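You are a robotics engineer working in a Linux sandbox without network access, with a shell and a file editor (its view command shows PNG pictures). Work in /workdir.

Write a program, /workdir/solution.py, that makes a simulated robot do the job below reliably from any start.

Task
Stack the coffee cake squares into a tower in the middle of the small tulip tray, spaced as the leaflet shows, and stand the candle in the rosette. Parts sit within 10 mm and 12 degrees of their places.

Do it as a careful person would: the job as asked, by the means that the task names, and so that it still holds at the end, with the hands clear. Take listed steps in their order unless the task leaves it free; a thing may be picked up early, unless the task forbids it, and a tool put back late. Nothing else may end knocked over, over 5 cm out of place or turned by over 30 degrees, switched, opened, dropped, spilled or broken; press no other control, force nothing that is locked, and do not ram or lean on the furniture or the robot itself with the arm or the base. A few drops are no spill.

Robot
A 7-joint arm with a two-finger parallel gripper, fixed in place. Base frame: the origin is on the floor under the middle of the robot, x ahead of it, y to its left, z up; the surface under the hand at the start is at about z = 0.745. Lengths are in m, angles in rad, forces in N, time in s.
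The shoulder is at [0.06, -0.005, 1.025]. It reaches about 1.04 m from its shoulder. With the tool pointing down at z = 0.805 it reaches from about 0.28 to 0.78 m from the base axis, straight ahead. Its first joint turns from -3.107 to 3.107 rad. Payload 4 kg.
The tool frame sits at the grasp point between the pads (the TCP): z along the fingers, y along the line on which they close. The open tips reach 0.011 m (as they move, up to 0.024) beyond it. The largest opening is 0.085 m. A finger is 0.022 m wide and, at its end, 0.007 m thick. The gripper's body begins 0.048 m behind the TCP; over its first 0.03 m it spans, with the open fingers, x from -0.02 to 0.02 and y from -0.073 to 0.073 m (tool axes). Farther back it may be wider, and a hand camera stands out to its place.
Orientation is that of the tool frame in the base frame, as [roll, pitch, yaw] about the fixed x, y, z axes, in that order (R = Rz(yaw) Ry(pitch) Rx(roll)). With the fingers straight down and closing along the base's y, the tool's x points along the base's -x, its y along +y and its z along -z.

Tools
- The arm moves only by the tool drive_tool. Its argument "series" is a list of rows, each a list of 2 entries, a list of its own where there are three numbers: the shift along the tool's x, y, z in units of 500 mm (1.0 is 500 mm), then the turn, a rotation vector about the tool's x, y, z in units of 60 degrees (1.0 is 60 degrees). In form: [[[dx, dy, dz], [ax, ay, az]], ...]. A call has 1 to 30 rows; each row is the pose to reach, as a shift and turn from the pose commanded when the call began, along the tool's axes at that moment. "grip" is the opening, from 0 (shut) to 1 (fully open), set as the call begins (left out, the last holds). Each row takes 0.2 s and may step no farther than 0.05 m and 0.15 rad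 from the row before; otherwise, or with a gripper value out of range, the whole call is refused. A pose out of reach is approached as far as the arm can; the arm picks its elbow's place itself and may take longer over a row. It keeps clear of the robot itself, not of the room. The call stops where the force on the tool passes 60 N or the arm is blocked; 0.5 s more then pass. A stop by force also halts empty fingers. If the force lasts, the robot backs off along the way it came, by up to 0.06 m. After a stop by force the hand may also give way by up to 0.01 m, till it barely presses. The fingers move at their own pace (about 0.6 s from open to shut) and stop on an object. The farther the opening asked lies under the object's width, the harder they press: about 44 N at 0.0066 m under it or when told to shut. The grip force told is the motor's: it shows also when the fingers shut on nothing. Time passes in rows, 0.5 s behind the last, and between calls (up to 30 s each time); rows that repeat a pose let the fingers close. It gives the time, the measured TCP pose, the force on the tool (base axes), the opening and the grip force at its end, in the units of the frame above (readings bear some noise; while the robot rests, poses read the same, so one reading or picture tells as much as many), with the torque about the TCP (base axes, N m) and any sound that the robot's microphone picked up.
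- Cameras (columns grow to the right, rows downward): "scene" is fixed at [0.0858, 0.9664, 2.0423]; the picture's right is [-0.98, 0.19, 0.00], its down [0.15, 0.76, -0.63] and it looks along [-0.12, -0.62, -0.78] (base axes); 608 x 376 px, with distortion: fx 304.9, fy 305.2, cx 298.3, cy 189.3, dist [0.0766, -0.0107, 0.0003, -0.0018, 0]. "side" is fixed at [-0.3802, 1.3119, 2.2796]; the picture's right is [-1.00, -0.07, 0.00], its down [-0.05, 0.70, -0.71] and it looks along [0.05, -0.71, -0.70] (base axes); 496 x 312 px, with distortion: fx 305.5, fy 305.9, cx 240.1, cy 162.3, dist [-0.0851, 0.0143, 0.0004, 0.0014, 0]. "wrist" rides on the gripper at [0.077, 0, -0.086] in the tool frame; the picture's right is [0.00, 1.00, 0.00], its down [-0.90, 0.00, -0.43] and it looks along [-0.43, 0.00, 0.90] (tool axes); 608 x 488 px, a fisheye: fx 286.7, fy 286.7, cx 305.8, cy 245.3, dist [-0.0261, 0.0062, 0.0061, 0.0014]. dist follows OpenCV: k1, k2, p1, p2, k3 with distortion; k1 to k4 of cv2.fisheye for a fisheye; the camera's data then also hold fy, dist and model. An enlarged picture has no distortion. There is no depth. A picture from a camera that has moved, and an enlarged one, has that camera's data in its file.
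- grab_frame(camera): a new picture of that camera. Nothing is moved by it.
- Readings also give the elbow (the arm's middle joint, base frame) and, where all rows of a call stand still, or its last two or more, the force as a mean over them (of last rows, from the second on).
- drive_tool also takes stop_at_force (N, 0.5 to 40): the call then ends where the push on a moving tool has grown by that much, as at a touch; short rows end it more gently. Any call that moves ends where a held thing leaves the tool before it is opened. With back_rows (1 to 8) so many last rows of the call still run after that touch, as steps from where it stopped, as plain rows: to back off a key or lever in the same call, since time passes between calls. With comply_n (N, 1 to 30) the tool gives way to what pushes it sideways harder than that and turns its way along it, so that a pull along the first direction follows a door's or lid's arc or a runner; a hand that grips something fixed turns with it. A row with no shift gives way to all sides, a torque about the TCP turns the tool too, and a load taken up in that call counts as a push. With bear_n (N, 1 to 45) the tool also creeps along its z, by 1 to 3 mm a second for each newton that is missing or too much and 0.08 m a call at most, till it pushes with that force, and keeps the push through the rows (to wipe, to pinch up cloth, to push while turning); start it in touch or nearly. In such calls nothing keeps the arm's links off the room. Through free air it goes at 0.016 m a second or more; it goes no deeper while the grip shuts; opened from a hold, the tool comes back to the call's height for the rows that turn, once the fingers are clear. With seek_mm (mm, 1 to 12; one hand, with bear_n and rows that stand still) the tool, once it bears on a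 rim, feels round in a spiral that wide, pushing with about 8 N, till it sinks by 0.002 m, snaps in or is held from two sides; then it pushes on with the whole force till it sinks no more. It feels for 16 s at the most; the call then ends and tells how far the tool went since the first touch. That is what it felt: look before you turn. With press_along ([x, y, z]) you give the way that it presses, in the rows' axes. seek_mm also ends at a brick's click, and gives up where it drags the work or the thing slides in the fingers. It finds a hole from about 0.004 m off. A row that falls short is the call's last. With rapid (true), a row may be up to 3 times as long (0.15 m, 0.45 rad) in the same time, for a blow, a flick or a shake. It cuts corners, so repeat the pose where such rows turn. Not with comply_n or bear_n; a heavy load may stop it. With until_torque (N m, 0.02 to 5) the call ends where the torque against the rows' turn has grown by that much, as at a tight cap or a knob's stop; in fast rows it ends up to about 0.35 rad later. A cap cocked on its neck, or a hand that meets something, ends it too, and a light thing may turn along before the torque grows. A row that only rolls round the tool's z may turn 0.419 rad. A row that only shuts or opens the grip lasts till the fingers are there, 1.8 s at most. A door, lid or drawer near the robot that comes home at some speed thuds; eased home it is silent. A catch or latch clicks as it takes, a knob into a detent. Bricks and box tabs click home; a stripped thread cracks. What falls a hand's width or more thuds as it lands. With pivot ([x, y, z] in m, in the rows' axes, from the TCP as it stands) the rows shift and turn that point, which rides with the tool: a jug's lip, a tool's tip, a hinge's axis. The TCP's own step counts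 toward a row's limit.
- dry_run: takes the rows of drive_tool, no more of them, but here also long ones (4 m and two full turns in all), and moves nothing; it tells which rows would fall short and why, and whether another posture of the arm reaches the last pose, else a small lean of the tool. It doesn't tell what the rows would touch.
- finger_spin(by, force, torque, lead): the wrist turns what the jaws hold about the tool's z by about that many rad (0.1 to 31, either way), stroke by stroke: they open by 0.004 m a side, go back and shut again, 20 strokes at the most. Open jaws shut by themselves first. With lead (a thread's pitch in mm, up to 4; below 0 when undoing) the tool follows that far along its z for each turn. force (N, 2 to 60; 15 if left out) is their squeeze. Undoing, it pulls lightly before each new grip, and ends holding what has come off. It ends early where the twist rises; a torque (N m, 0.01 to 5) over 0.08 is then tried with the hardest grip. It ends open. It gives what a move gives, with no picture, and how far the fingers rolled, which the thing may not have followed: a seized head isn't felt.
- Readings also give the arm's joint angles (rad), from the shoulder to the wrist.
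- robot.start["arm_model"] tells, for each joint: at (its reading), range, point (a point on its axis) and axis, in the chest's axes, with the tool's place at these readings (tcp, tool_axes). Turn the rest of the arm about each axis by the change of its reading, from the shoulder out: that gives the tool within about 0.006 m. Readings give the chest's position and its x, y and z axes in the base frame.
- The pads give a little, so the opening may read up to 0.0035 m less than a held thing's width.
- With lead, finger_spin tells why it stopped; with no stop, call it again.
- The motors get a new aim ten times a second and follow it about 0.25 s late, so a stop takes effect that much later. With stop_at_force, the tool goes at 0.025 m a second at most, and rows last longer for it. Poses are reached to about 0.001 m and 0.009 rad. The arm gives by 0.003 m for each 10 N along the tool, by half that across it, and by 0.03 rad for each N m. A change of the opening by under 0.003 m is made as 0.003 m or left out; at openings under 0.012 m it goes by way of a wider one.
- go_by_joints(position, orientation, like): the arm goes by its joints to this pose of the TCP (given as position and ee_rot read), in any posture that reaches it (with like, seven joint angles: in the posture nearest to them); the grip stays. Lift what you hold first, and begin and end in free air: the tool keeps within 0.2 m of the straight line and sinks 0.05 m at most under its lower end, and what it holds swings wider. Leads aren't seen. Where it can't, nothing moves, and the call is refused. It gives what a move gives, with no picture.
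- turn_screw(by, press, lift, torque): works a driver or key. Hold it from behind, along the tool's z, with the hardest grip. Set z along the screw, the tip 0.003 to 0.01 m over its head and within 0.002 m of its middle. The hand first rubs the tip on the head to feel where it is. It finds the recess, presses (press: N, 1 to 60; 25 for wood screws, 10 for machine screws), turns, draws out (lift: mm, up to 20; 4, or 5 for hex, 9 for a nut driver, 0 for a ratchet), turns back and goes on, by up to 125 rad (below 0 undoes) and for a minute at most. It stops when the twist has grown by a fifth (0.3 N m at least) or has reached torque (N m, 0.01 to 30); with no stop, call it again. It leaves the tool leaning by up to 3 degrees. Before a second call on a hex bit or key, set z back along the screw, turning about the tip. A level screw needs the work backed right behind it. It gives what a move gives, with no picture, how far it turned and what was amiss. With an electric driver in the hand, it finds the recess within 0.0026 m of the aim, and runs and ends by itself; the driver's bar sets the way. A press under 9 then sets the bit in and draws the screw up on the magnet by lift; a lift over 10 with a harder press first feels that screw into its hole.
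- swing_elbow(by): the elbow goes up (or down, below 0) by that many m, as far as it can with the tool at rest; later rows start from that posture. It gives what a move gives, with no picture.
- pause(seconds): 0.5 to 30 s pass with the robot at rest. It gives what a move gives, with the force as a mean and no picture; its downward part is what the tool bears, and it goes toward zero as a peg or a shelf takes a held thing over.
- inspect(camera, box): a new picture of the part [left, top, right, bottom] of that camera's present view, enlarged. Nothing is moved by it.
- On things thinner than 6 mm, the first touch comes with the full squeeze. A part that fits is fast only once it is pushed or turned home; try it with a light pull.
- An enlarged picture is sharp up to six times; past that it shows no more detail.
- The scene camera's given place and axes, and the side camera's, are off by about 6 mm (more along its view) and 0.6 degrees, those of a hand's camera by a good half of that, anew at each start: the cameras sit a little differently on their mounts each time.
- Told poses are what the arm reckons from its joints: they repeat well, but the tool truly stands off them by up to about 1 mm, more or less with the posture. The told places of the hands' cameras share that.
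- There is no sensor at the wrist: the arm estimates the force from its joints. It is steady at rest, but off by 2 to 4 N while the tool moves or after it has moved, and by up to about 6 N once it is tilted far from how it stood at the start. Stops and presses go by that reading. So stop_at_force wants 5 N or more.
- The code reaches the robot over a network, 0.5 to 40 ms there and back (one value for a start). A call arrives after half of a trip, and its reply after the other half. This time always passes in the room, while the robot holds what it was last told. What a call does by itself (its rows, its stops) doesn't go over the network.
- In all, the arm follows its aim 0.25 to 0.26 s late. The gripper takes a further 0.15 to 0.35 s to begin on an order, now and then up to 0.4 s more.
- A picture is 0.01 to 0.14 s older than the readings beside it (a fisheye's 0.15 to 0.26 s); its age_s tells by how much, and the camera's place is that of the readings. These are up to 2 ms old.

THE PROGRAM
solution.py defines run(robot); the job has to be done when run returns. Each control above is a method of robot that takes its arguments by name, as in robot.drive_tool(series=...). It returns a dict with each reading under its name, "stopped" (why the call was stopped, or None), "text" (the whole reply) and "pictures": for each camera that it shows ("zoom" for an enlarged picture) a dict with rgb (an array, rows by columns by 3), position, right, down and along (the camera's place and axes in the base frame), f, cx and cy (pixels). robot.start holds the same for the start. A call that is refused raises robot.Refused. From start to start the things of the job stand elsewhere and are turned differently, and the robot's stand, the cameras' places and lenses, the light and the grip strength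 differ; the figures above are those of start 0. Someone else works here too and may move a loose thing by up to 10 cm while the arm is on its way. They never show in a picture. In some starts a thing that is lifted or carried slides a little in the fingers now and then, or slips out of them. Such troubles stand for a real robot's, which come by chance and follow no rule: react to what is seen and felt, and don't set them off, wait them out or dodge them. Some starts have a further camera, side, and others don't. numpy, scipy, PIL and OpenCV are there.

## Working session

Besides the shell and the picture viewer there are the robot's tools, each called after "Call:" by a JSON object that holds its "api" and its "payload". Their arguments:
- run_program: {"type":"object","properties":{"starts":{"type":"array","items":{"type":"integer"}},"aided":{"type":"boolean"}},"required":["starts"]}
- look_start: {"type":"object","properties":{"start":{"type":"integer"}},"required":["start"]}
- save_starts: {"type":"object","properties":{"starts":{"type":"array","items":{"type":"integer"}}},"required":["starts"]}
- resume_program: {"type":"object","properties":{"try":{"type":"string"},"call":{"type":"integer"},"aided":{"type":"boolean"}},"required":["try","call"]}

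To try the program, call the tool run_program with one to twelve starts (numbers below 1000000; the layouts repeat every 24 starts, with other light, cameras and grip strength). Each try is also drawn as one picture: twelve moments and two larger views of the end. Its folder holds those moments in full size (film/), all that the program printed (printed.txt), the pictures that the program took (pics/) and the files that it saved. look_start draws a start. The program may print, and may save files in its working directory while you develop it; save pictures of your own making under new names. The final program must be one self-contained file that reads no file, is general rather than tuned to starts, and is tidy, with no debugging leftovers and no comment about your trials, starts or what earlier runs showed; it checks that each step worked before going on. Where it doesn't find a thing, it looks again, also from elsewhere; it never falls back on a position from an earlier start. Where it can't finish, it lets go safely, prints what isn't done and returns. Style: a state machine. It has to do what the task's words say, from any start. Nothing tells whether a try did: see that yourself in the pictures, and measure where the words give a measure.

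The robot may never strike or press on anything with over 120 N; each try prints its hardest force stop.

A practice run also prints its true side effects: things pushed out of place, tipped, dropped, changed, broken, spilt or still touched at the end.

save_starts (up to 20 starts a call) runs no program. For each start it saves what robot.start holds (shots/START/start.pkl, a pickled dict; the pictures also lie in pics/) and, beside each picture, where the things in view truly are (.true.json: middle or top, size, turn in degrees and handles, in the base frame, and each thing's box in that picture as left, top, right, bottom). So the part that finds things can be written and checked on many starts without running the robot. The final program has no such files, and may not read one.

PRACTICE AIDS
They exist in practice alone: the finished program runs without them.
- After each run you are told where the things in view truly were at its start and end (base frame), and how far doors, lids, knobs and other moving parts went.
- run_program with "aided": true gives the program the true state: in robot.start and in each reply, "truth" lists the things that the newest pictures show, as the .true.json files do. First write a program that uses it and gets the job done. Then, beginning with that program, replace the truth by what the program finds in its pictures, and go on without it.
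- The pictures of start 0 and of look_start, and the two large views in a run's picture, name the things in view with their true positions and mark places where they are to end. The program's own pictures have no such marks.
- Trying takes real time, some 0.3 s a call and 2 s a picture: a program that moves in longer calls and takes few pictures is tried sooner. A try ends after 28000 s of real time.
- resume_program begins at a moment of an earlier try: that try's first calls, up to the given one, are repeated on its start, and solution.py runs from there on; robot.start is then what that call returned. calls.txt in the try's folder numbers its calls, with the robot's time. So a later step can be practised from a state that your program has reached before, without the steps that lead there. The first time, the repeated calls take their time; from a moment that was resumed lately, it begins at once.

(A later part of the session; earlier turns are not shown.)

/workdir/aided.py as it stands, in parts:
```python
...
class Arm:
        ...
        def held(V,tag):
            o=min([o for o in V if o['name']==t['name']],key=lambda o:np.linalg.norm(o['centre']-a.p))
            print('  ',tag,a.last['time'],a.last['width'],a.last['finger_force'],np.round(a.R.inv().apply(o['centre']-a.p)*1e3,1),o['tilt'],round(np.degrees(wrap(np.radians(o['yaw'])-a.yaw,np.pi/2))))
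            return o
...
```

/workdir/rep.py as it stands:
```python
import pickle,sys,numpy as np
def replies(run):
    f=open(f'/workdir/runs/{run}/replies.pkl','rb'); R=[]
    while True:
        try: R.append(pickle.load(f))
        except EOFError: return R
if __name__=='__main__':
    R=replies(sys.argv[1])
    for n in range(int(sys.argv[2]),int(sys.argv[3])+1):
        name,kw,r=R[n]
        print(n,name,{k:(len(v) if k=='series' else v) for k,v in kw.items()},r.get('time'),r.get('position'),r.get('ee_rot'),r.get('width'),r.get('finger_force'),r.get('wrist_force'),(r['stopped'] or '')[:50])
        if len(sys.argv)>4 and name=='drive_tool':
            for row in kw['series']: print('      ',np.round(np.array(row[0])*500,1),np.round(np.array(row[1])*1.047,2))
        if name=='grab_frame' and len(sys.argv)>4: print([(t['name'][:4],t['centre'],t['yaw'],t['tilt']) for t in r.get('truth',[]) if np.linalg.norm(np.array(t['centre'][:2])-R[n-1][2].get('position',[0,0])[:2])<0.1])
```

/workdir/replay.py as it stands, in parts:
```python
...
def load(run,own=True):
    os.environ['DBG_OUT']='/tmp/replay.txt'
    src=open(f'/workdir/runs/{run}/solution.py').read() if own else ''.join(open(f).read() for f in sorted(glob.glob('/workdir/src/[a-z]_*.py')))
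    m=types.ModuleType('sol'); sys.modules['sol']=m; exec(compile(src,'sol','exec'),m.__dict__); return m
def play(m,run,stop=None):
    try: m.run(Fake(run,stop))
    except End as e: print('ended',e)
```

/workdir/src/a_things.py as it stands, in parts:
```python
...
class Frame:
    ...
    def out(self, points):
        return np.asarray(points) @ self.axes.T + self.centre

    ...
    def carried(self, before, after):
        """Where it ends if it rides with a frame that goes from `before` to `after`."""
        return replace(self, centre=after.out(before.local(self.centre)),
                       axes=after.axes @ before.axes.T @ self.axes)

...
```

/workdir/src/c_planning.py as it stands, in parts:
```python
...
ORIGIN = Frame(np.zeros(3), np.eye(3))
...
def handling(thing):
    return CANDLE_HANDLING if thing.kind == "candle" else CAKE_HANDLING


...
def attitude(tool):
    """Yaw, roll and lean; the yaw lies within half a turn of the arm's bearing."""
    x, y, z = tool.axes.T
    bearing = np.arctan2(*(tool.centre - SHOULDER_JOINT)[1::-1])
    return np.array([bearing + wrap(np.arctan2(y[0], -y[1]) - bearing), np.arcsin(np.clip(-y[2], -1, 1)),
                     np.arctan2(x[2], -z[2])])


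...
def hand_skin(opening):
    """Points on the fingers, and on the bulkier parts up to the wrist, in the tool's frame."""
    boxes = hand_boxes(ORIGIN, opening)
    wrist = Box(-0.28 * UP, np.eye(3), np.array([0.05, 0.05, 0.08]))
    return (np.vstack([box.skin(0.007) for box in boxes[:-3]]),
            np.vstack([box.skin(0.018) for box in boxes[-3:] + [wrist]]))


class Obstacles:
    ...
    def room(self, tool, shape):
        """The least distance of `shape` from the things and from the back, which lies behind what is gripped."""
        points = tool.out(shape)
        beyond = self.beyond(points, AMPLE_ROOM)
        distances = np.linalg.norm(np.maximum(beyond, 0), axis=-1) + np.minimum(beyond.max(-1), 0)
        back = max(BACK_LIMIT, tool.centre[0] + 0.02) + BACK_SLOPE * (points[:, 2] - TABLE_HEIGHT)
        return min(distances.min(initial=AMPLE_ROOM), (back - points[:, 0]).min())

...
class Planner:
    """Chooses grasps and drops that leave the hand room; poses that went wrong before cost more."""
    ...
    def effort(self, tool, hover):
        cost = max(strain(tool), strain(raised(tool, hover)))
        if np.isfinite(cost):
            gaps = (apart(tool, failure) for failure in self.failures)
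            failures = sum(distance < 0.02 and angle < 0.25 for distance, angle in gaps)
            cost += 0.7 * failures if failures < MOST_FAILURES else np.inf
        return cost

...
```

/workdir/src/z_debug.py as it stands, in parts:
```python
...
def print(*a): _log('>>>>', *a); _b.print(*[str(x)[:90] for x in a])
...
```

```bash
cd /workdir; for s in 3000 3001 3005 3102; do echo "=== $s"; grep -n "MOVE\|>>>>\|FAULT\|!!" runs/047_start$s/out.txt | cut -c1-210; done
```

```text
=== 3000
23:MOVE 0 0 ('choco [575 247 771] y-0 t0 err [-0.1  0.8 -1.9] y-0 (true tilt 0)', 'grasp', [-0.01, 0.0, 0.0], 0.062, 'drop', [0.01, 0.0, 0.0], np.float64(0.02))
31:FAULT drop at [0.5873, -0.0584, 0.857]
32:     !! call 44 drive_tool the held thing left the tool [] 0.0448 0.0 [-0.3, -0.2, -0.7]
35:>>>> carry: the chocolate square slipped out of the fingers
40:MOVE 0 0 ('choco [629 -58 766] y-0 t0 err [ 0.6  0.1 -1.5] y-0 (true tilt 0)', 'grasp', [-0.0, 0.0, 0.0], 0.062, 'drop', [0.01, -0.0, -0.0], np.float64(0.01))
58:MOVE 1 1 ('choco [ 656 -284  772] y2 t0 err [ 0.6 -0.  -1.2] y-0 (true tilt 0)', 'grasp', [0.03, -0.0, 0.0], 0.062, 'drop', [0.01, -0.0, -0.0], np.float64(0.02))
76:MOVE 2 2 ('choco [ 575 -366  772] y5 t0 err [ 0.1  0.1 -1.1] y-1 (true tilt 0)', 'grasp', [0.09, -0.0, 0.0], 0.062, 'drop', [0.01, -0.0, -0.0], np.float64(0.03))
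94:MOVE 3 3 ('choco [ 655 -366  772] y2 t0 err [ 0.3 -0.3 -1.1] y-0 (true tilt 0)', 'grasp', [0.03, 0.0, 0.1], 0.062, 'drop', [0.01, 0.0, 0.1], np.float64(0.09))
102:FAULT drop at [0.6474, -0.0606, 0.8577]
103:     !! call 155 drive_tool the held thing left the tool [] 0.0445 0.1 [-0.3, 0.4, -2.2]
106:>>>> carry: the chocolate square slipped out of the fingers
114:MOVE 3 None ('choco [647 -57 773] y3 t90 err [ 1.5 -0.2 -0.3] y-1 (true tilt 90)', 'grasp', [0.05, 0.0, 0.3], 0.054, 'drop', [-2.36, -0.0, -0.77], np.float64(2.19))
136:MOVE 3 3 ('choco [ 574 -368  771] y-45 t0 err [-0.2  0.1 -1.9] y-1 (true tilt 0)', 'grasp', [-0.78, -0.0, -0.0], 0.062, 'drop', [0.01, 0.0, -0.0], np.float64(0.0))
154:MOVE 4 4 ('choco [ 737 -284  771] y5 t0 err [ 2.  -0.  -2.1] y-0 (true tilt 0)', 'grasp', [1.65, 0.0, -0.3], 0.062, 'drop', [0.01, -0.0, -0.3], np.float64(0.36))
162:FAULT drop at [0.5286, 0.0062, 0.8563]
163:     !! call 244 drive_tool the held thing left the tool [] 0.0445 0.0 [2.7, -0.7, -1.2]
166:>>>> carry: the chocolate square slipped out of the fingers
178:MOVE 4 4 ('choco [554   0 765] y8 t0 err [ 0.3  0.2 -1.6] y-1 (true tilt 0)', 'grasp', [-1.43, 0.0, 0.0], 0.062, 'drop', [0.01, 0.0, 0.0], np.float64(0.04))
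196:MOVE 5 5 ('white [656 164 773] y-1 t0 err [ 0.6 -0.3  0.4] y0 (true tilt 0)', 'grasp', [-0.02, 0.0, 0.0], 0.062, 'drop', [0.01, -0.0, -0.0], np.float64(0.42))
214:MOVE 6 6 ('white [495 165 772] y-2 t0 err [ 0.4  0.8 -1.2] y-1 (true tilt 0)', 'grasp', [-0.03, 0.0, 0.0], 0.062, 'drop', [0.01, -0.0, 0.0], np.float64(0.38))
221:     !! call 326 drive_tool stopped in row 1: the held thing left the tool; the commande [] 0.0448 1.2 [0.4, 2.1, -1.4]
234:MOVE 7 7 ('white [ 495 -366  771] y-4 t0 err [-0.2  0.4 -1.6] y0 (true tilt 0)', 'grasp', [-0.06, 0.0, 0.0], 0.062, 'drop', [-1.56, -0.0, -0.0], np.float64(0.4))
242:FAULT drop at [0.653, -0.0566, 0.8569]
243:     !! call 357 drive_tool the held thing left the tool [] 0.0445 0.0 [-0.5, 0.4, -1.9]
246:>>>> carry: the white square slipped out of the fingers
258:MOVE 7 7 ('white [656 -44 772] y-9 t90 err [ 0.3 -1.2 -1.4] y-7 (true tilt 90)', 'grasp', [1.54, -0.0, -0.7], 0.062, 'drop', [1.58, 0.0, 0.87], np.float64(2.37))
263:>>>> approach: the white square is not where it was expected
275:MOVE 7 7 ('white [656 -44 772] y-1 t90 err [ 0.4 -1.5 -1.3] y1 (true tilt 90)', 'grasp', [-1.6, -0.0, 0.85], 0.054, 'drop', [-1.56, 0.0, -0.72], np.float64(2.71))
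293:MOVE 8 8 ('white [ 495 -283  771] y7 t0 err [ 0.1  0.9 -1.7] y-0 (true tilt 0)', 'grasp', [0.12, 0.0, 0.0], 0.062, 'drop', [0.01, -0.0, 0.0], np.float64(0.45))
323:MOVE 7 7 ('white [651 -51 765] y1 t0 err [ 0.6  0.1 -1.6] y-0 (true tilt 0)', 'grasp', [-1.56, 0.0, 0.0], 0.054, 'drop', [0.01, 0.0, 0.0], np.float64(1.1))
353:MOVE 9 9 ('coffe [576 165 772] y-7 t0 err [ 1.1  0.6 -0.6] y-1 (true tilt 0)', 'grasp', [-0.12, -0.0, -0.0], 0.062, 'drop', [0.01, -0.0, -0.0], np.float64(0.02))
371:MOVE 10 10 ('coffe [494 247 772] y0 t0 err [-0.6  1.1 -1.4] y-1 (true tilt 0)', 'grasp', [0.0, 0.0, -0.0], 0.062, 'drop', [0.01, 0.0, -0.0], np.float64(0.02))
378:     !! call 521 drive_tool stopped in row 1: the held thing left the tool; the commande [] 0.0448 1.5 [0.2, 0.5, -2.5]
391:MOVE 11 11 ('coffe [ 576 -283  772] y6 t0 err [ 0.7  0.6 -1.4] y1 (true tilt 0)', 'grasp', [0.1, -0.0, 0.0], 0.062, 'drop', [-1.56, 0.0, 0.0], np.float64(0.06))
409:MOVE 12 12 ('coffe [736 246 772] y-3 t0 err [ 1.1 -0.1 -1.2] y-0 (true tilt 0)', 'grasp', [-0.06, 0.0, 0.2], 0.062, 'drop', [0.01, 0.0, 0.2], np.float64(0.51))
417:FAULT drop at [0.6222, 0.0843, 0.886]
418:     !! call 578 drive_tool the held thing left the tool [] 0.0448 0.1 [1.3, 0.5, -1.7]
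421:>>>> carry: the coffee square slipped out of the fingers
436:MOVE 12 12 ('coffe [662  55 772] y-16 t18 err [ 0.5  0.1 -0.6] y0 (true tilt 17)', 'grasp', [1.29, -0.0, 0.0], 0.062, 'drop', [0.01, 0.0, -0.31], np.float64(0.36))
470:MOVE 13 13 ('roset [656 247 771] y-6 t0 err [ 0.8  0.7 -1.6] y-0 (true tilt 0)', 'grasp', [-0.11, 0.0, 0.0], 0.062, 'drop', [0.01, 0.0, -0.0], np.float64(0.02))
505:MOVE 14 14 ('candl [ 737 -367  810] y19 t2 err [ 1.9 -0.9 -0.1] y19 (true tilt 0)', 'grasp', [-3.14, 0.0, -0.42], 0.034, 'drop', [-0.85, -0.01, -0.39], np.float64(0.2))
542:>>>> Done: the tower stands and the candle is in the rosette.
=== 3001
23:MOVE 0 0 ('choco [575 247 771] y0 t0 err [-0.4  1.  -1.8] y0 (true tilt 0)', 'grasp', [0.0, -0.0, 0.0], 0.062, 'drop', [-0.08, 0.0, -0.0], np.float64(0.01))
41:MOVE 1 1 ('choco [ 651 -288  771] y4 t0 err [ 0.8  0.1 -1.9] y-0 (true tilt 0)', 'grasp', [0.06, -0.0, -0.0], 0.062, 'drop', [-0.08, 0.0, 0.0], np.float64(0.02))
47:     !! call 72 drive_tool stopped in row 1: the held thing left the tool; the commande [] 0.0455 1.1 [-0.7, -0.2, -1.7]
60:MOVE 2 2 ('choco [ 572 -373  771] y7 t0 err [-0.7 -0.7 -1.9] y-0 (true tilt 0)', 'grasp', [0.12, 0.0, -0.0], 0.062, 'drop', [-0.08, -0.0, -0.0], np.float64(0.02))
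66:     !! call 99 drive_tool stopped in row 1: the held thing left the tool; the commande [] 0.0455 1.1 [0.6, 0.8, -1.8]
79:MOVE 3 3 ('choco [ 653 -371  771] y4 t0 err [-0.  -0.8 -2.1] y0 (true tilt 0)', 'grasp', [0.08, 0.0, 0.1], 0.062, 'drop', [-0.08, -0.0, 0.1], np.float64(0.11))
87:FAULT drop at [0.5175, -0.1192, 0.8578]
88:     !! call 130 drive_tool the held thing left the tool [] 0.0449 0.1 [1.2, 0.4, -1.1]
91:>>>> carry: the chocolate square slipped out of the fingers
101:MOVE 3 3 ('choco [ 556 -121  766] y-4 t0 err [ 0.4  0.8 -1.2] y-0 (true tilt 0)', 'grasp', [-1.64, 0.0, 0.0], 0.062, 'drop', [-0.08, 0.0, 0.0], np.float64(0.05))
107:     !! call 155 drive_tool stopped in row 1: the held thing left the tool; the commande [] 0.0455 1.9 [-0.9, -0.8, -1.7]
120:MOVE 4 4 ('choco [ 732 -286  771] y7 t0 err [ 1.6  0.2 -1.8] y1 (true tilt 0)', 'grasp', [-1.46, -0.0, 0.2], 0.062, 'drop', [-0.08, -0.0, 0.2], np.float64(0.3))
126:     !! call 183 drive_tool stopped in row 1: the held thing left the tool; the commande [] 0.0455 1.3 [0.4, -0.6, -0.9]
129:FAULT drop at [0.6688, -0.1756, 0.8579]
130:     !! call 188 drive_tool the held thing left the tool [] 0.0444 0.1 [0.3, -1.4, -1.2]
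133:>>>> carry: the chocolate square slipped out of the fingers
146:MOVE 4 4 ('choco [ 705 -188  776] y-38 t30 err [-0.6  0.3 -0.7] y-0 (true tilt 29)', 'grasp', [-0.52, -0.35, 0.1], 0.062, 'drop', [-1.65, 0.0, 0.49], np.float64(1.07))
152:     !! call 213 drive_tool stopped in row 1: the held thing left the tool; the commande [] 0.0453 1.0 [0.0, 0.3, -1.2]
165:MOVE 5 5 ('white [655 164 771] y-1 t0 err [ 0.4 -0.1 -2.3] y0 (true tilt 0)', 'grasp', [-0.01, 0.0, 0.0], 0.062, 'drop', [-0.08, 0.0, -0.0], np.float64(0.44))
183:MOVE 6 6 ('white [ 492 -375  773] y-2 t0 err [-0.9 -0.7 -0.4] y0 (true tilt 0)', 'grasp', [-0.03, 0.0, 0.0], 0.062, 'drop', [-0.08, -0.0, -0.0], np.float64(0.36))
189:     !! call 268 drive_tool stopped in row 1: the held thing left the tool; the commande [] 0.0455 1.1 [-0.8, 0.2, -2.0]
202:MOVE 7 7 ('white [ 489 -292  772] y8 t0 err [-0.7 -0.4 -0.7] y-0 (true tilt 0)', 'grasp', [0.14, 0.0, 0.0], 0.062, 'drop', [-1.65, 0.0, -0.0], np.float64(0.49))
208:     !! call 292 drive_tool stopped in row 1: the held thing left the tool; the commande [] 0.046 0.0 [0.6, -0.6, -1.6]
221:MOVE 8 8 ('white [494 164 771] y-1 t0 err [-1.1  0.1 -1.8] y0 (true tilt 0)', 'grasp', [1.56, -0.0, 0.0], 0.062, 'drop', [-1.65, 0.0, 0.0], np.float64(0.43))
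227:     !! call 320 drive_tool stopped in row 1: the held thing left the tool; the commande [] 0.0455 1.7 [-0.3, 0.5, -0.7]
252:MOVE 9 9 ('coffe [574 164 771] y-5 t0 err [-0.6 -0.1 -2. ] y1 (true tilt 0)', 'grasp', [-0.09, 0.0, 0.0], 0.062, 'drop', [-0.08, -0.0, -0.0], np.float64(0.01))
258:     !! call 353 drive_tool stopped in row 1: the held thing left the tool; the commande [] 0.0455 1.3 [-1.0, 0.7, -1.2]
271:MOVE 10 10 ('coffe [494 247 771] y1 t0 err [-1.1  0.9 -1.9] y-0 (true tilt 0)', 'grasp', [0.01, 0.0, 0.0], 0.062, 'drop', [-0.08, -0.0, -0.0], np.float64(0.02))
279:FAULT drop at [0.5939, 0.03, 0.893]
280:     !! call 384 drive_tool the held thing left the tool [] 0.0449 0.0 [-0.4, -0.3, -1.2]
283:>>>> carry: the coffee square slipped out of the fingers
298:MOVE 10 None ('coffe [558 -26 802] y-5 t0 err [-0.6  0.1 -0.9] y-1 (true tilt 0)', 'grasp', [-0.08, 0.0, 0.0], 0.062, 'drop', [-0.79, -0.0, -0.0], np.float64(0.0))
313:MOVE 9 None ('white [593   4 766] y-4 t0 err [-0.1 -0.6 -0.7] y0 (true tilt 0)', 'grasp', [1.5, -0.0, 0.0], 0.054, 'drop', [0.79, 0.0, -0.0], np.float64(1.46))
328:MOVE 5 None ('coffe [593  60 778] y2 t90 err [ 2.2  0.5 -0.2] y6 (true tilt 91)', 'grasp', [0.02, 0.23, 0.2], 0.062, 'drop', [1.57, 0.0, -0.87], np.float64(1.53))
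357:MOVE 5 None ('coffe [594  60 776] y1 t90 err [ 1.5  0.1 -1.8] y5 (true tilt 91)', 'grasp', [0.03, 0.22, 0.2], 0.062, 'drop', [3.14, 0.0, -0.87], np.float64(1.59))
389:MOVE 5 None ('coffe [593  59 777] y2 t90 err [ 1.8  0.5 -1.1] y6 (true tilt 91)', 'grasp', [0.02, 0.22, 0.2], 0.062, 'drop', [3.14, 0.0, -0.87], np.float64(1.58))
395:     !! call 533 drive_tool stopped in row 1: the held thing left the tool; the commande [] 0.0455 1.3 [0.1, -1.4, -2.3]
419:MOVE 5 None ('coffe [593  60 777] y1 t90 err [ 1.2  0.8 -1.1] y5 (true tilt 91)', 'grasp', [0.02, 0.21, 0.2], 0.062, 'drop', [-2.36, 0.0, -0.87], np.float64(1.58))
439:MOVE 5 5 ('white [493 246 773] y-45 t0 err [-0.2  1.2 -0.4] y0 (true tilt 0)', 'grasp', [0.79, 0.0, 0.0], 0.062, 'drop', [-0.08, -0.0, -0.0], np.float64(0.36))
445:     !! call 603 drive_tool stopped in row 1: the held thing left the tool; the commande [] 0.0545 0.0 [-1.0, -0.1, -1.2]
470:MOVE 9 9 ('coffe [ 489 -374  771] y45 t0 err [-1.3  0.1 -1.6] y-0 (true tilt 0)', 'grasp', [-0.79, 0.0, 0.0], 0.062, 'drop', [-0.08, -0.0, -0.0], np.float64(0.0))
488:MOVE 10 10 ('coffe [ 570 -290  772] y7 t0 err [ 0.4  0.3 -1.2] y-0 (true tilt 0)', 'grasp', [0.11, -0.0, 0.0], 0.062, 'drop', [-0.08, -0.0, -0.0], np.float64(0.02))
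506:MOVE 11 11 ('coffe [ 651 -373  772] y45 t0 err [ 1.  -0.7 -1.1] y-0 (true tilt 0)', 'grasp', [-0.79, 0.0, 0.1], 0.062, 'drop', [-1.65, -0.0, 0.1], np.float64(0.1))
510:>>>> approach: the coffee square is not where it was expected
515:MOVE 11 11 ('coffe [ 705 -336  772] y-42 t0 err [ 1.4 -0.2 -0.9] y-0 (true tilt 0)', 'grasp', [-0.74, -0.0, 0.2], 0.062, 'drop', [-1.65, -0.0, 0.2], np.float64(0.17))
533:MOVE 12 12 ('coffe [736 247 774] y-3 t0 err [0.9 1.2 0.5] y0 (true tilt 0)', 'grasp', [-0.04, -0.0, 0.2], 0.062, 'drop', [-0.08, -0.0, 0.2], np.float64(0.46))
539:     !! call 736 drive_tool stopped in row 1: the held thing left the tool; the commande [] 0.0455 1.3 [-0.1, 0.0, -0.2]
542:FAULT drop at [0.645, -0.0028, 0.8904]
543:     !! call 741 drive_tool the held thing left the tool [] 0.0444 0.0 [-0.2, 1.2, -1.5]
546:>>>> carry: the coffee square slipped out of the fingers
563:MOVE 12 None ('coffe [751  11 769] y-1 t90 err [-0.6  0.8  0.3] y0 (true tilt 90)', 'grasp', [-0.01, -0.0, 0.1], 0.062, 'drop', [-2.36, -0.0, 1.17], np.float64(2.27))
570:     !! call 768 drive_tool stopped in row 1: the held thing left the tool; the commande [] 0.0453 0.9 [0.1, 2.3, -2.3]
582:MOVE 12 12 ('coffe [ 495 -371  771] y44 t0 err [ 0.1  0.7 -2. ] y0 (true tilt 0)', 'grasp', [-0.8, -0.0, 0.0], 0.062, 'drop', [-0.08, 0.0, -0.0], np.float64(0.38))
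616:MOVE 13 13 ('roset [656 248 772] y-6 t0 err [ 0.8  1.8 -0.9] y-0 (true tilt 0)', 'grasp', [-0.11, 0.0, 0.0], 0.062, 'drop', [-0.08, 0.0, -0.0], np.float64(0.02))
622:     !! call 839 drive_tool stopped in row 1: the held thing left the tool; the commande [] 0.0455 1.2 [-1.0, 1.6, -2.1]
625:FAULT drop at [0.6042, 0.0081, 0.9281]
626:     !! call 844 drive_tool the held thing left the tool [] 0.0444 0.1 [-1.5, -0.2, 0.0]
629:>>>> carry: the rosette square slipped out of the fingers
647:MOVE 13 None ('coffe [623 -31 802] y-4 t0 err [ 1.  -0.1 -0.9] y-0 (true tilt 0)', 'grasp', [-0.08, 0.0, 0.0], 0.062, 'drop', [-0.79, -0.0, -0.0], np.float64(0.48))
653:     !! call 871 drive_tool stopped in row 1: the held thing left the tool; the commande [] 0.0455 0.8 [-0.6, -0.3, -3.5]
663:MOVE 10 None ('roset [641  67 781] y-6 t88 err [ 2.2 -0.1 -0.4] y-2 (true tilt 90)', 'grasp', [-0.11, 0.57, 0.3], 0.062, 'drop', [1.57, -0.0, -0.73], np.float64(2.74))
667:     !! call 896 drive_tool stopped in row 1: the force on the tool changed by as much a [] 0.0621 0.0 [0.7, 1.0, -1.0]
669:>>>> approach: the arm was stopped (stopped in row 1: the force on the tool changed by as much as was asked; the commanded pose now lies on the row's line, as far along as the tool got)
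686:MOVE 10 None ('choco [658   0 766] y-7 t0 err [ 0.7  0.3 -1.3] y-0 (true tilt 0)', 'grasp', [1.44, -0.0, 0.0], 0.054, 'drop', [0.79, 0.0, -0.0], np.float64(0.9))
701:MOVE 2 None ('roset [640  66 782] y-7 t89 err [ 1.5  0.5 -0. ] y-0 (true tilt 90)', 'grasp', [-0.13, 0.58, 0.2], 0.062, 'drop', [2.36, -0.0, -0.84], np.float64(2.81))
705:MOVE 2 None ('roset [640  63 785] y-10 t90 err [ 0.7 -1.7  3.5] y-3 (true tilt 90)', 'grasp', [-0.17, 0.58, 0.2], 0.062, 'drop', [2.36, -0.0, -0.86], np.float64(2.87))
712:     !! call 952 drive_tool stopped in row 1: the held thing left the tool; the commande [] 0.0453 1.3 [-0.8, 1.1, -2.5]
724:MOVE 2 2 ('choco [494 247 772] y-45 t0 err [ 0.6  0.1 -0.9] y0 (true tilt 0)', 'grasp', [0.79, -0.0, 0.0], 0.062, 'drop', [1.49, 0.0, 0.01], np.float64(0.36))
730:     !! call 985 drive_tool stopped in row 1: the held thing left the tool; the commande [] 0.0455 1.4 [-0.5, 1.5, -2.5]
758:MOVE 10 10 ('coffe [ 491 -375  773] y45 t1 err [ 1.4 -0.5  0.2] y-0 (true tilt 0)', 'grasp', [-0.79, -0.0, 0.0], 0.062, 'drop', [-0.08, -0.0, 0.01], np.float64(0.26))
764:     !! call 1022 drive_tool stopped in row 1: the held thing left the tool; the commande [] 0.0545 1.4 [-0.7, 2.1, -2.1]
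793:MOVE 13 13 ('roset [738 250 771] y-44 t0 err [ 0.6  0.6 -2. ] y-0 (true tilt 0)', 'grasp', [0.8, -0.0, 0.2], 0.062, 'drop', [-0.08, -0.0, 0.2], np.float64(0.12))
828:MOVE 14 14 ('candl [ 734 -368  810] y4 t1 err [ 1.4 -0.4 -0.4] y3 (true tilt 0)', 'grasp', [-3.14, 0.0, -0.42], 0.034, 'drop', [-1.11, -0.01, -0.4], np.float64(0.21))
865:>>>> Done: the tower stands and the candle is in the rosette.
< truncated lines 120-122 >
...hing left the tool; the commande [] 0.0536 1.8 [-0.1, -1.9, 2.1]
32:FAULT drop at [0.5805, -0.0597, 0.8565]
33:     !! call 46 drive_tool the held thing left the tool [] 0.044 0.2 [0.0, 0.1, 1.3]
36:>>>> carry: the chocolate square slipped out of the fingers
41:MOVE 0 0 ('choco [620 -61 766] y-3 t0 err [ 0.8  0.5 -1.4] y0 (true tilt 0)', 'grasp', [-0.05, 0.0, -0.0], 0.062, 'drop', [-0.05, -0.0, 0.0], np.float64(0.0))
59:MOVE 1 1 ('choco [ 568 -372  771] y2 t0 err [-0.3 -0.5 -1.7] y0 (true tilt 0)', 'grasp', [0.04, -0.0, 0.0], 0.062, 'drop', [-0.05, -0.0, -0.0], np.float64(0.02))
65:     !! call 94 drive_tool stopped in row 1: the held thing left the tool; the commande [] 0.0456 1.5 [0.8, -0.3, -0.1]
68:FAULT drop at [0.5206, 0.0074, 0.8569]
69:     !! call 99 drive_tool the held thing left the tool [] 0.044 0.1 [0.5, 0.0, -0.1]
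72:>>>> carry: the chocolate square slipped out of the fingers
81:MOVE 1 1 ('choco [555   6 766] y-4 t0 err [ 0.2  0.3 -1.3] y0 (true tilt 0)', 'grasp', [1.51, 0.0, 0.0], 0.062, 'drop', [-0.05, 0.0, -0.0], np.float64(0.05))
87:     !! call 122 drive_tool stopped in row 1: the held thing left the tool; the commande [] 0.0476 4.0 [0.3, 0.8, 0.1]
100:MOVE 2 2 ('choco [ 648 -378  771] y-1 t0 err [ 0.1  0.2 -1.9] y0 (true tilt 0)', 'grasp', [-0.01, 0.0, 0.1], 0.062, 'drop', [-0.05, -0.0, 0.1], np.float64(0.09))
106:     !! call 147 drive_tool stopped in row 1: the held thing left the tool; the commande [] 0.0456 2.1 [0.4, -1.4, -0.9]
119:MOVE 3 3 ('choco [579 231 771] y-1 t0 err [-0.5  0.6 -1.9] y1 (true tilt 0)', 'grasp', [1.55, 0.0, 0.0], 0.062, 'drop', [-0.05, -0.0, 0.0], np.float64(0.14))
137:MOVE 4 4 ('choco [ 734 -300  771] y1 t0 err [ 0.9  0.8 -1.6] y-0 (true tilt 0)', 'grasp', [0.02, -0.0, 0.2], 0.062, 'drop', [-0.05, -0.0, 0.2], np.float64(0.41))
144:     !! call 204 drive_tool stopped in row 1: the held thing left the tool; the commande [] 0.0452 1.7 [-0.7, 0.1, -1.7]
157:MOVE 5 5 ('white [655 165 773] y-1 t0 err [-0.   1.1  0.2] y0 (true tilt 0)', 'grasp', [-0.01, 0.0, -0.0], 0.062, 'drop', [-0.05, -0.0, 0.0], np.float64(0.4))
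165:FAULT drop at [0.5838, 0.0063, 0.8574]
166:     !! call 234 drive_tool the held thing left the tool [] 0.0448 0.0 [-0.2, 0.5, -0.7]
169:>>>> carry: the white square slipped out of the fingers
181:MOVE 5 None ('choco [580 -60 765] y-3 t0 err [-0.1  0.3 -1.8] y-0 (true tilt 0)', 'grasp', [-1.62, 0.0, -0.0], 0.062, 'drop', [-0.79, 0.0, 0.0], np.float64(0.05))
188:     !! call 265 drive_tool stopped in row 1: the held thing left the tool; the commande [] 0.0452 2.5 [0.0, 1.3, -1.6]
198:MOVE 0 None ('white [571   3 773] y-13 t90 err [ 1.4 -0.2 -0.3] y-0 (true tilt 90)', 'grasp', [-0.23, 0.0, 0.2], 0.062, 'drop', [2.36, 0.0, -0.87], np.float64(1.34))
212:     !! call 310 drive_tool stopped in row 2: the held thing left the tool; the commande [] 0.044 2.8 [-0.9, 1.0, 1.7]
227:MOVE 0 None ('white [570   4 773] y-13 t90 err [ 1.3 -0.  -0.1] y0 (true tilt 90)', 'grasp', [-0.23, 0.0, 0.2], 0.062, 'drop', [-2.36, 0.0, -0.87], np.float64(1.46))
233:     !! call 338 drive_tool stopped in row 1: the held thing left the tool; the commande [] 0.0456 2.1 [-0.2, 0.2, -0.5]
242:     !! call 354 drive_tool stopped in row 3: the force on the tool changed by as much a [] 0.0496 0.0 [0.4, -0.4, 3.0]
244:>>>> lower: the arm was stopped (stopped in row 3: the force on the tool changed by as much as was asked; the commanded pose now lies on the row's line, as far along as the tool got)
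275:MOVE 0 None ('white [570   4 773] y-19 t90 err [ 1.3  0.3 -0.5] y-6 (true tilt 90)', 'grasp', [-0.23, 0.0, 0.2], 0.062, 'drop', [1.57, 0.0, -0.87], np.float64(2.9))
290:     !! call 409 drive_tool stopped in row 3: the held thing left the tool; the commande [] 0.0452 2.4 [-0.7, -0.6, 4.4]
305:MOVE 0 None ('white [569   4 773] y-14 t90 err [ 2.1  0.4 -0.3] y-1 (true tilt 90)', 'grasp', [-0.23, 0.0, 0.2], 0.062, 'drop', [3.14, -0.0, -0.87], np.float64(2.91))
311:     !! call 437 drive_tool stopped in row 1: the held thing left the tool; the commande [] 0.0456 1.5 [0.6, 0.3, -0.6]
328:MOVE 0 0 ('choco [ 567 -372  773] y44 t0 err [ 0.2 -0.4 -0.4] y0 (true tilt 0)', 'grasp', [-0.8, 0.01, 0.0], 0.062, 'drop', [-0.05, -0.0, -0.0], np.float64(0.01))
334:     !! call 473 drive_tool stopped in row 1: the held thing left the tool; the commande [] 0.0456 2.4 [1.7, -0.9, 0.3]
347:MOVE 5 5 ('white [494 163 772] y-1 t0 err [-0.6 -0.8 -1.4] y1 (true tilt 0)', 'grasp', [-0.02, 0.0, -0.1], 0.062, 'drop', [-0.05, 0.0, -0.1], np.float64(0.45))
365:MOVE 6 6 ('white [ 487 -368  771] y-7 t0 err [-0.8 -0.7 -1.5] y-0 (true tilt 0)', 'grasp', [-0.13, 0.0, 0.0], 0.062, 'drop', [-0.05, -0.0, -0.0], np.float64(0.4))
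383:MOVE 7 7 ('white [ 492 -285  772] y3 t0 err [-0.6  0.  -1.3] y0 (true tilt 0)', 'grasp', [0.06, 0.0, 0.0], 0.062, 'drop', [-1.62, 0.0, -0.0], np.float64(0.4))
389:     !! call 553 drive_tool stopped in row 1: the held thing left the tool; the commande [] 0.0456 1.3 [0.5, 0.4, 1.1]
402:MOVE 8 8 ('white [571 233 771] y-0 t0 err [-0.4  0.1 -1.5] y1 (true tilt 0)', 'grasp', [1.56, -0.0, 0.0], 0.062, 'drop', [-0.05, 0.0, -0.0], np.float64(0.5))
432:MOVE 9 9 ('coffe [575 163 772] y-7 t0 err [ 0.1 -0.7 -1. ] y-1 (true tilt 0)', 'grasp', [-0.12, 0.0, 0.0], 0.062, 'drop', [-0.05, -0.0, 0.0], np.float64(0.01))
443:     !! call 620 drive_tool stopped in row 4: the held thing left the tool; the commande [] 0.0452 1.4 [-0.5, 0.3, 1.5]
452:MOVE 10 10 ('coffe [494 246 771] y1 t0 err [-1.3  0.1 -2.3] y0 (true tilt 0)', 'grasp', [0.02, -0.0, 0.0], 0.062, 'drop', [-0.05, -0.0, -0.0], np.float64(0.01))
460:FAULT drop at [0.5878, 0.0317, 0.8947]
461:     !! call 646 drive_tool the held thing left the tool [] 0.044 0.0 [0.0, 0.5, 1.1]
464:>>>> carry: the coffee square slipped out of the fingers
479:MOVE 10 10 ('coffe [632  47 774] y-4 t82 err [-0.1 -1.3 -0.9] y-1 (true tilt 84)', 'grasp', [1.53, -0.0, -0.55], 0.062, 'drop', [-1.62, 0.0, 0.88], np.float64(1.43))
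485:     !! call 669 drive_tool stopped in row 1: the held thing left the tool; the commande [] 0.054 0.0 [0.2, 0.4, 0.5]
498:MOVE 11 11 ('coffe [ 573 -290  772] y2 t0 err [-0.2  1.  -1.4] y0 (true tilt 0)', 'grasp', [0.04, -0.0, 0.0], 0.062, 'drop', [-1.62, 0.0, -0.0], np.float64(0.06))
504:     !! call 697 drive_tool stopped in row 1: the held thing left the tool; the commande [] 0.0452 2.1 [0.4, 0.3, 1.1]
517:MOVE 12 12 ('coffe [736 246 772] y-3 t0 err [ 1.2  0.5 -1.3] y0 (true tilt 0)', 'grasp', [-0.05, 0.0, 0.2], 0.062, 'drop', [-0.05, 0.0, 0.2], np.float64(0.47))
525:FAULT drop at [0.6056, -0.0955, 0.8931]
526:     !! call 729 drive_tool the held thing left the tool [] 0.0448 0.0 [1.5, 0.7, 1.1]
529:>>>> carry: the coffee square slipped out of the fingers
546:MOVE 12 12 ('coffe [649 -92 802] y-2 t0 err [-0.3 -0.1 -1.2] y-0 (true tilt 0)', 'grasp', [-1.61, -0.0, 0.0], 0.062, 'drop', [-0.05, 0.0, -0.0], np.float64(0.38))
553:     !! call 756 drive_tool stopped in row 1: the held thing left the tool; the commande [] 0.0452 1.5 [1.6, -0.7, -0.3]
582:MOVE 13 13 ('roset [655 246 772] y-6 t0 err [ 0.4  0.3 -1.2] y0 (true tilt 0)', 'grasp', [-0.1, 0.0, 0.0], 0.062, 'drop', [-0.05, 0.0, 0.0], np.float64(0.02))
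617:MOVE 14 14 ('candl [ 729 -383  810] y2 t1 err [ 2.2  0.4 -0.1] y6 (true tilt 0)', 'grasp', [-3.14, 0.0, -0.42], 0.034, 'drop', [0.49, -0.0, -0.4], np.float64(0.2))
654:>>>> Done: the tower stands and the candle is in the rosette.
=== 3102
23:MOVE 0 0 ('choco [573 248 772] y-0 t0 err [-1.7  1.7 -0.9] y-0 (true tilt 0)', 'grasp', [-0.0, 0.0, 0.0], 0.062, 'drop', [-0.01, 0.0, 0.0], np.float64(0.02))
41:MOVE 1 1 ('choco [ 655 -283  771] y2 t0 err [ 0.3  1.2 -1.7] y-0 (true tilt 0)', 'grasp', [0.03, -0.0, 0.0], 0.062, 'drop', [-0.01, 0.0, 0.0], np.float64(0.02))
59:MOVE 2 2 ('choco [ 574 -365  772] y5 t0 err [-0.5  1.  -1.2] y-1 (true tilt 0)', 'grasp', [0.09, -0.0, 0.0], 0.062, 'drop', [-0.01, -0.0, -0.0], np.float64(0.03))
77:MOVE 3 3 ('choco [ 655 -365  772] y2 t0 err [-0.   0.7 -1.4] y0 (true tilt 0)', 'grasp', [0.04, 0.0, 0.1], 0.062, 'drop', [-0.01, 0.0, 0.1], np.float64(0.09))
95:MOVE 4 4 ('choco [ 736 -283  771] y5 t0 err [ 1.   0.9 -1.7] y0 (true tilt 0)', 'grasp', [1.66, 0.0, -0.3], 0.062, 'drop', [-0.01, -0.0, -0.3], np.float64(0.35))
113:MOVE 5 5 ('white [654 164 771] y-1 t0 err [-1.4  0.4 -2. ] y0 (true tilt 0)', 'grasp', [-0.02, 0.0, 0.0], 0.062, 'drop', [-0.01, 0.0, -0.0], np.float64(0.4))
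131:MOVE 6 6 ('white [493 165 772] y-1 t0 err [-2.5  1.2 -0.5] y-0 (true tilt 0)', 'grasp', [-0.02, -0.0, -0.0], 0.062, 'drop', [-0.01, -0.0, -0.0], np.float64(0.4))
149:MOVE 7 7 ('white [ 494 -365  772] y-4 t0 err [-1.1  1.2 -0.8] y-0 (true tilt 0)', 'grasp', [-0.07, 0.0, 0.0], 0.062, 'drop', [-1.58, -0.0, -0.0], np.float64(0.45))
167:MOVE 8 8 ('white [ 494 -282  772] y6 t0 err [-1.   1.9 -1.2] y-1 (true tilt 0)', 'grasp', [0.11, 0.0, 0.0], 0.062, 'drop', [-1.58, -0.0, -0.0], np.float64(0.45))
197:MOVE 9 9 ('coffe [573 165 772] y-5 t0 err [-2.3  0.7 -0.9] y1 (true tilt 0)', 'grasp', [-0.09, 0.0, 0.0], 0.062, 'drop', [-0.01, 0.0, -0.0], np.float64(0.02))
203:     !! call 294 drive_tool stopped in row 1: the held thing left the tool; the commande [] 0.0481 0.0 [-0.4, -2.7, 1.3]
216:MOVE 10 10 ('coffe [493 248 772] y0 t0 err [-2.4  1.9 -0.6] y-1 (true tilt 0)', 'grasp', [0.01, 0.0, 0.0], 0.062, 'drop', [-0.01, 0.0, -0.0], np.float64(0.02))
234:MOVE 11 11 ('coffe [ 575 -282  772] y4 t0 err [-0.4  1.8 -1.3] y-1 (true tilt 0)', 'grasp', [0.07, -0.0, 0.0], 0.062, 'drop', [-1.58, 0.0, -0.0], np.float64(0.06))
242:FAULT drop at [0.6179, -0.0278, 0.8935]
243:     !! call 352 drive_tool the held thing left the tool [] 0.0443 0.2 [0.7, -3.1, -0.5]
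246:>>>> carry: the coffee square slipped out of the fingers
262:MOVE 11 11 ('coffe [623 -23 809] y-28 t90 err [-0.8 -0.4 -0. ] y-6 (true tilt 90)', 'grasp', [1.19, -0.0, -0.7], 0.062, 'drop', [-1.58, 0.0, 0.87], np.float64(1.07))
280:MOVE 12 12 ('coffe [735 247 771] y-3 t0 err [-0.3  1.  -1.6] y-0 (true tilt 0)', 'grasp', [-0.06, 0.0, 0.2], 0.062, 'drop', [-1.58, -0.0, 0.2], np.float64(0.5))
314:MOVE 13 13 ('roset [654 247 771] y-6 t0 err [-0.9  1.5 -2.5] y-0 (true tilt 0)', 'grasp', [-0.11, 0.0, 0.0], 0.062, 'drop', [-0.01, -0.0, 0.0], np.float64(0.02))
321:     !! call 441 drive_tool stopped in row 1: the held thing left the tool; the commande [] 0.0451 1.0 [-0.5, -0.7, -2.0]
324:FAULT drop at [0.5846, -0.0595, 0.9282]
325:     !! call 446 drive_tool the held thing left the tool [] 0.0441 0.1 [0.0, -2.5, -1.0]
328:>>>> carry: the rosette square slipped out of the fingers
346:MOVE 13 13 ('roset [607 -48 837] y10 t0 err [ 0.1  1.2 -1.6] y1 (true tilt 0)', 'grasp', [0.17, 0.0, 0.0], 0.062, 'drop', [-0.01, 0.0, -0.0], np.float64(0.01))
381:MOVE 14 14 ('candl [ 736 -366  810] y1 t1 err [ 1.   0.4 -0.3] y1 (true tilt 0)', 'grasp', [-3.14, 0.0, -0.42], 0.034, 'drop', [0.5, 0.0, -0.4], np.float64(0.21))
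389:FAULT drop at [0.6131, -0.1644, 0.9682]
390:     !! call 510 drive_tool the held thing left the tool [] 0.0071 0.0 [1.9, -1.9, -0.8]
393:>>>> carry: the candle slipped out of the fingers
412:MOVE 14 None ('roset [584 -59 838] y-0 t0 err [ 0.2  1.5 -0.6] y-0 (true tilt 0)', 'grasp', [-0.01, 0.0, -0.0], 0.062, 'drop', [-0.79, 0.0, 0.0], np.float64(0.01))
427:MOVE 13 None ('coffe [615 -91 802] y-1 t0 err [-0.   1.6 -0.9] y-1 (true tilt 0)', 'grasp', [-0.01, 0.0, 0.0], 0.062, 'drop', [0.79, 0.0, -0.0], np.float64(0.47))
433:     !! call 561 drive_tool stopped in row 1: the held thing left the tool; the commande [] 0.0447 2.5 [-0.2, -3.6, 0.7]
443:MOVE 9 None ('choco [ 647 -125  766] y0 t0 err [-0.   2.2 -1.5] y0 (true tilt 0)', 'grasp', [0.0, -0.0, 0.0], 0.062, 'drop', [-0.0, -0.0, 0.0], np.float64(0.48))
449:     !! call 588 drive_tool stopped in row 1: the held thing left the tool; the commande [] 0.0451 2.5 [-0.2, -2.6, 0.5]
459:MOVE 1 None ('candl [ 599 -160  754] y-27 t93 err [-0.7  1.1 -0.8] y-14 (true tilt 92)', 'grasp', [-0.21, -0.0, -0.1], 0.034, 'drop', [-0.0, -0.0, -0.1], np.float64(0.85))
463:     !! call 614 drive_tool stopped in row 2: the force on the tool changed by as much a [] 0.034 0.0 [-0.4, -2.7, -0.5]
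465:>>>> approach: the arm was stopped (stopped in row 2: the force on the tool changed by as much as was asked; the commanded pose now lies on the row's line, as far along as the tool got)
481:MOVE 1 None ('candl [ 599 -160  754] y-24 t93 err [-0.5  1.2 -0.3] y-11 (true tilt 92)', 'grasp', [-0.2, -0.0, -0.2], 0.034, 'drop', [0.0, -0.0, -0.2], np.float64(1.52))
502:MOVE 1 1 ('choco [652 164 772] y0 t0 err [-0.9  1.5 -0.5] y0 (true tilt 0)', 'grasp', [0.0, 0.0, 0.0], 0.062, 'drop', [-1.58, -0.0, -0.0], np.float64(0.27))
520:MOVE 5 None ('coffe [552 -89 803] y-1 t0 err [ 0.5  3.1 -0. ] y-1 (true tilt 0)', 'grasp', [-1.59, 0.0, 0.0], 0.062, 'drop', [-0.0, -0.0, -0.0], np.float64(0.05))
535:MOVE 5 None ('choco [ 520 -121  766] y0 t0 err [-0.1  2.1 -0.6] y0 (true tilt 0)', 'grasp', [0.01, -0.0, 0.0], 0.054, 'drop', [0.0, -0.0, 0.0], np.float64(0.92))
550:MOVE 2 None ('white [ 581 -112  766] y-1 t0 err [-0.1  2.7 -1.4] y-1 (true tilt 0)', 'grasp', [-1.59, 0.0, -0.0], 0.062, 'drop', [-0.79, -0.0, -0.0], np.float64(0.47))
561:     !! call 762 drive_tool stopped in row 3: the held thing left the tool; the commande [] 0.0451 1.7 [-0.9, -1.9, 1.9]
567:MOVE 2 2 ('choco [572 165 774] y-0 t0 err [0.2 1.  0.6] y-0 (true tilt 0)', 'grasp', [-0.0, 0.0, -0.0], 0.062, 'drop', [-1.58, -0.0, 0.0], np.float64(0.05))
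580:     !! call 794 drive_tool stopped in row 2: the held thing left the tool; the commande [] 0.0447 2.3 [-0.6, -1.4, 0.4]
587:MOVE 5 5 ('white [ 575 -365  773] y45 t0 err [ 1.1 -0.4  0.4] y-0 (true tilt 0)', 'grasp', [-0.79, 0.0, 0.0], 0.062, 'drop', [-0.01, -0.0, 0.01], np.float64(0.37))
594:     !! call 816 drive_tool stopped in row 5: the held thing left the tool; the commande [] 0.0447 0.0 [-0.7, -2.4, -1.5]
597:>>>> grip: the white square slipped out of the fingers
603:MOVE 5 5 ('white [ 575 -365  771] y41 t0 err [-0.3  1.1 -2.2] y-1 (true tilt 0)', 'grasp', [0.71, -0.0, -0.0], 0.062, 'drop', [-0.01, 0.0, 0.0], np.float64(0.4))
635:MOVE 9 9 ('coffe [493 248 774] y45 t0 err [-0.2  1.1  0.5] y-0 (true tilt 0)', 'grasp', [0.78, 0.0, 0.0], 0.062, 'drop', [-1.58, 0.0, 0.0], np.float64(0.05))
653:MOVE 10 10 ('coffe [653 165 773] y-0 t0 err [0.2 0.6 0.1] y-0 (true tilt 0)', 'grasp', [-0.0, -0.0, 0.0], 0.062, 'drop', [-0.01, -0.0, 0.01], np.float64(0.31))
687:MOVE 13 13 ('roset [ 491 -363  771] y45 t0 err [-1.3  1.6 -2.4] y-0 (true tilt 0)', 'grasp', [-0.79, 0.0, 0.0], 0.062, 'drop', [-0.01, 0.0, 0.0], np.float64(0.01))
700:     !! call 948 drive_tool stopped in row 3: the held thing left the tool; the commande [] 0.0447 1.2 [0.0, -2.1, 0.2]
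724:MOVE 14 14 ('candl [ 573 -281  760] y-14 t93 err [ 0.2  1.9 -0. ] y-10 (true tilt 92)', 'grasp', [-0.0, 0.0, 0.7], 0.034, 'drop', [1.23, -0.0, -0.92], np.float64(1.43))
761:>>>> Done: the tower stands and the candle is in the rosette.
```

```bash
cd /workdir && sed -n 328,360p runs/047_start3001/out.txt | cut -c1-200; cat > r3001.py <<'E'
from replay import *
run=sys.argv[1]; lo,hi=int(sys.argv[2]),int(sys.argv[3])
m=load(run)
g=m.Planner.drop
def f(s,held,goals,obst,tool):
    r=g(s,held,goals,obst,tool)
    if m._R.n>=lo and r is None:
        man=m.handling(held); print('call',m._R.n,'no drop among',len(goals), 'held',np.round(held.centre*1e3,1).tolist())
        k=0
        for goal in goals:
            d=m.ORIGIN.carried(held,goal); fingers,bulk=m.hand_skin(man.release)
            e=s.effort(d,man.hover)
            if np.isfinite(e) or len(goals)<5:
                k+=1
                if k<5: print('   att',np.round(m.attitude(d),2).tolist(),'effort',e,'room %.4f %.4f'%(obst.room(d,fingers),obst.room(d,bulk)),'headroom %.4f'%(d.out(bulk)[:,2].min()-m.TABLE_HEIGHT))
    return r
m.Planner.drop=f
play(m,run,hi)
E
python r3001.py 047_start3001 440 600 2>&1 | tail -50
```

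```text
MOVE 5 None ('coffe [593  60 778] y2 t90 err [ 2.2  0.5 -0.2] y6 (true tilt 91)', 'grasp', [0.02, 0.23, 0.2], 0.062, 'drop', [1.57, 0.0, -0.87], np.float64(1.53))
[454 647s] approach
     seen coffe [594  60 779] y2 t90 err [ 2.8 -0.   0.8] y6 (true tilt 91) c0.95 s0.82 n48
     seen coffe [594  60 779] y2 t90 err [ 2.8 -0.3  1.4] y6 (true tilt 91) c0.96 s0.90 n48
     seen coffe [594  59 781] y-1 t91 err [ 2.6 -0.7  2.8] y3 (true tilt 91) c0.92 s0.73 n48
[462 657s] grip
     fingers True 0.0439 2.4
[468 664s] carry
[469 665s] lower
     held coffe [594  47 839] y-1 t91 err [ 1.4 -1.   3.2] y3 (true tilt 92) in hand [-0.3  0.  18.9] c0.53 s0.94 n35 0.0437 2.1
     held coffe [594  58 788] y-0 t91 err [ 1.6 -1.1  2.3] y4 (true tilt 91) in hand [-0.3  0.  18.9] c0.54 s0.82 n32 0.0437 1.8
[473 669s] release
     fingers True 0.0529 0.1
[478 675s] check
[478 675s] search [594.   58.8 745. ]
   tray tray [590 -61 745] y-5 t0 err [-0.2  0.4  0.5] y-1 (true tilt 0)
      white [493 246 772] y-44 t0 err [-0.4  1.5 -0.9] y1 (true tilt 0)
      coffe [736 247 773] y-3 t0 err [ 1.3  1.5 -0.3] y0 (true tilt 0)
      roset [656 248 771] y-6 t0 err [ 1.   2.  -1.7] y0 (true tilt 0)
      choco [589 -61 765] y-4 t0 err [ 0.1 -0.3 -1.6] y-0 (true tilt 0)
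      white [656 -65 766] y-5 t0 err [ 0.6 -1.1 -0.5] y-1 (true tilt 0)
      white [522 -54 766] y-4 t0 err [-0.5 -0.2 -0.9] y-0 (true tilt 0)
      white [ 583 -128  765] y-4 t0 err [-0.2 -1.3 -2.1] y-0 (true tilt 0)
      choco [ 519 -121  765] y-5 t0 err [-0.7 -1.8 -2.5] y-1 (true tilt 0)
      choco [658  -2 765] y-4 t0 err [ 0.4 -0.3 -2.2] y1 (true tilt 0)
      choco [ 649 -130  765] y-5 t0 err [ 0.8 -1.4 -2. ] y-0 (true tilt 0)
      choco [526   9 764] y-4 t0 err [-0.8 -0.4 -2.7] y1 (true tilt 0)
      coffe [594  60 776] y1 t90 err [ 1.5  0.1 -1.8] y5 (true tilt 91)
   missing {}
MOVE 5 None ('coffe [594  60 776] y1 t90 err [ 1.5  0.1 -1.8] y5 (true tilt 91)', 'grasp', [0.03, 0.22, 0.2], 0.062, 'drop', [3.14, 0.0, -0.87], np.float64(1.59))
[486 693s] approach
     seen coffe [594  60 777] y-0 t90 err [ 1.8 -0.1 -0.7] y4 (true tilt 91) c0.96 s0.86 n48
     seen coffe [594  60 779] y0 t90 err [ 2.  -0.2  0.8] y4 (true tilt 91) c0.96 s0.87 n48
carry: the chocolate square slipped out of the fingers
carry: the chocolate square slipped out of the fingers
carry: the coffee square slipped out of the fingers
call 468 no drop among 1 held [-0.3, 0.0, 18.9]
   att [1.57, -0.0, -0.88] effort 0.26091408229174823 room 0.0080 0.0079 headroom 0.0174
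call 468 no drop among 200 held [-0.3, 0.0, 18.9]
   att [1.57, -0.0, -0.88] effort 0.2872125473697715 room 0.0080 -0.0012 headroom 0.0173
   att [-3.14, -0.0, -0.88] effort 0.30362770770348635 room 0.0080 -0.0117 headroom 0.0173
   att [-2.36, -0.0, -0.88] effort 0.3235606712889839 room 0.0080 0.0080 headroom 0.0173
   att [1.57, -0.0, -0.88] effort 0.2827967765574766 room 0.0080 0.0046 headroom 0.0176
call 503 no drop among 1 held [3.1, -0.4, 24.1]
   att [3.13, -0.0, -0.92] effort 0.3322849470454197 room 0.0080 0.0080 headroom 0.0179
call 503 no drop among 40 held [3.1, -0.4, 24.1]
call 537 no drop among 1 held [-0.2, 0.0, 18.1]
   att [3.14, -0.0, -0.88] effort 0.31428388702122534 room 0.0080 0.0080 headroom 0.0170
call 537 no drop among 200 held [-0.2, 0.0, 18.1]
   att [1.57, -0.0, -0.88] effort 0.28648080442935087 room 0.0080 -0.0013 headroom 0.0172
   att [-3.15, -0.0, -0.88] effort 0.30322778136508194 room 0.0080 -0.0118 headroom 0.0172
   att [-2.36, -0.0, -0.88] effort 0.31839520832985596 room 0.0080 0.0080 headroom 0.0172
   att [1.57, -0.0, -0.88] effort 0.28206438324693933 room 0.0080 0.0043 headroom 0.0174
ended (601, 'grab_frame')
```

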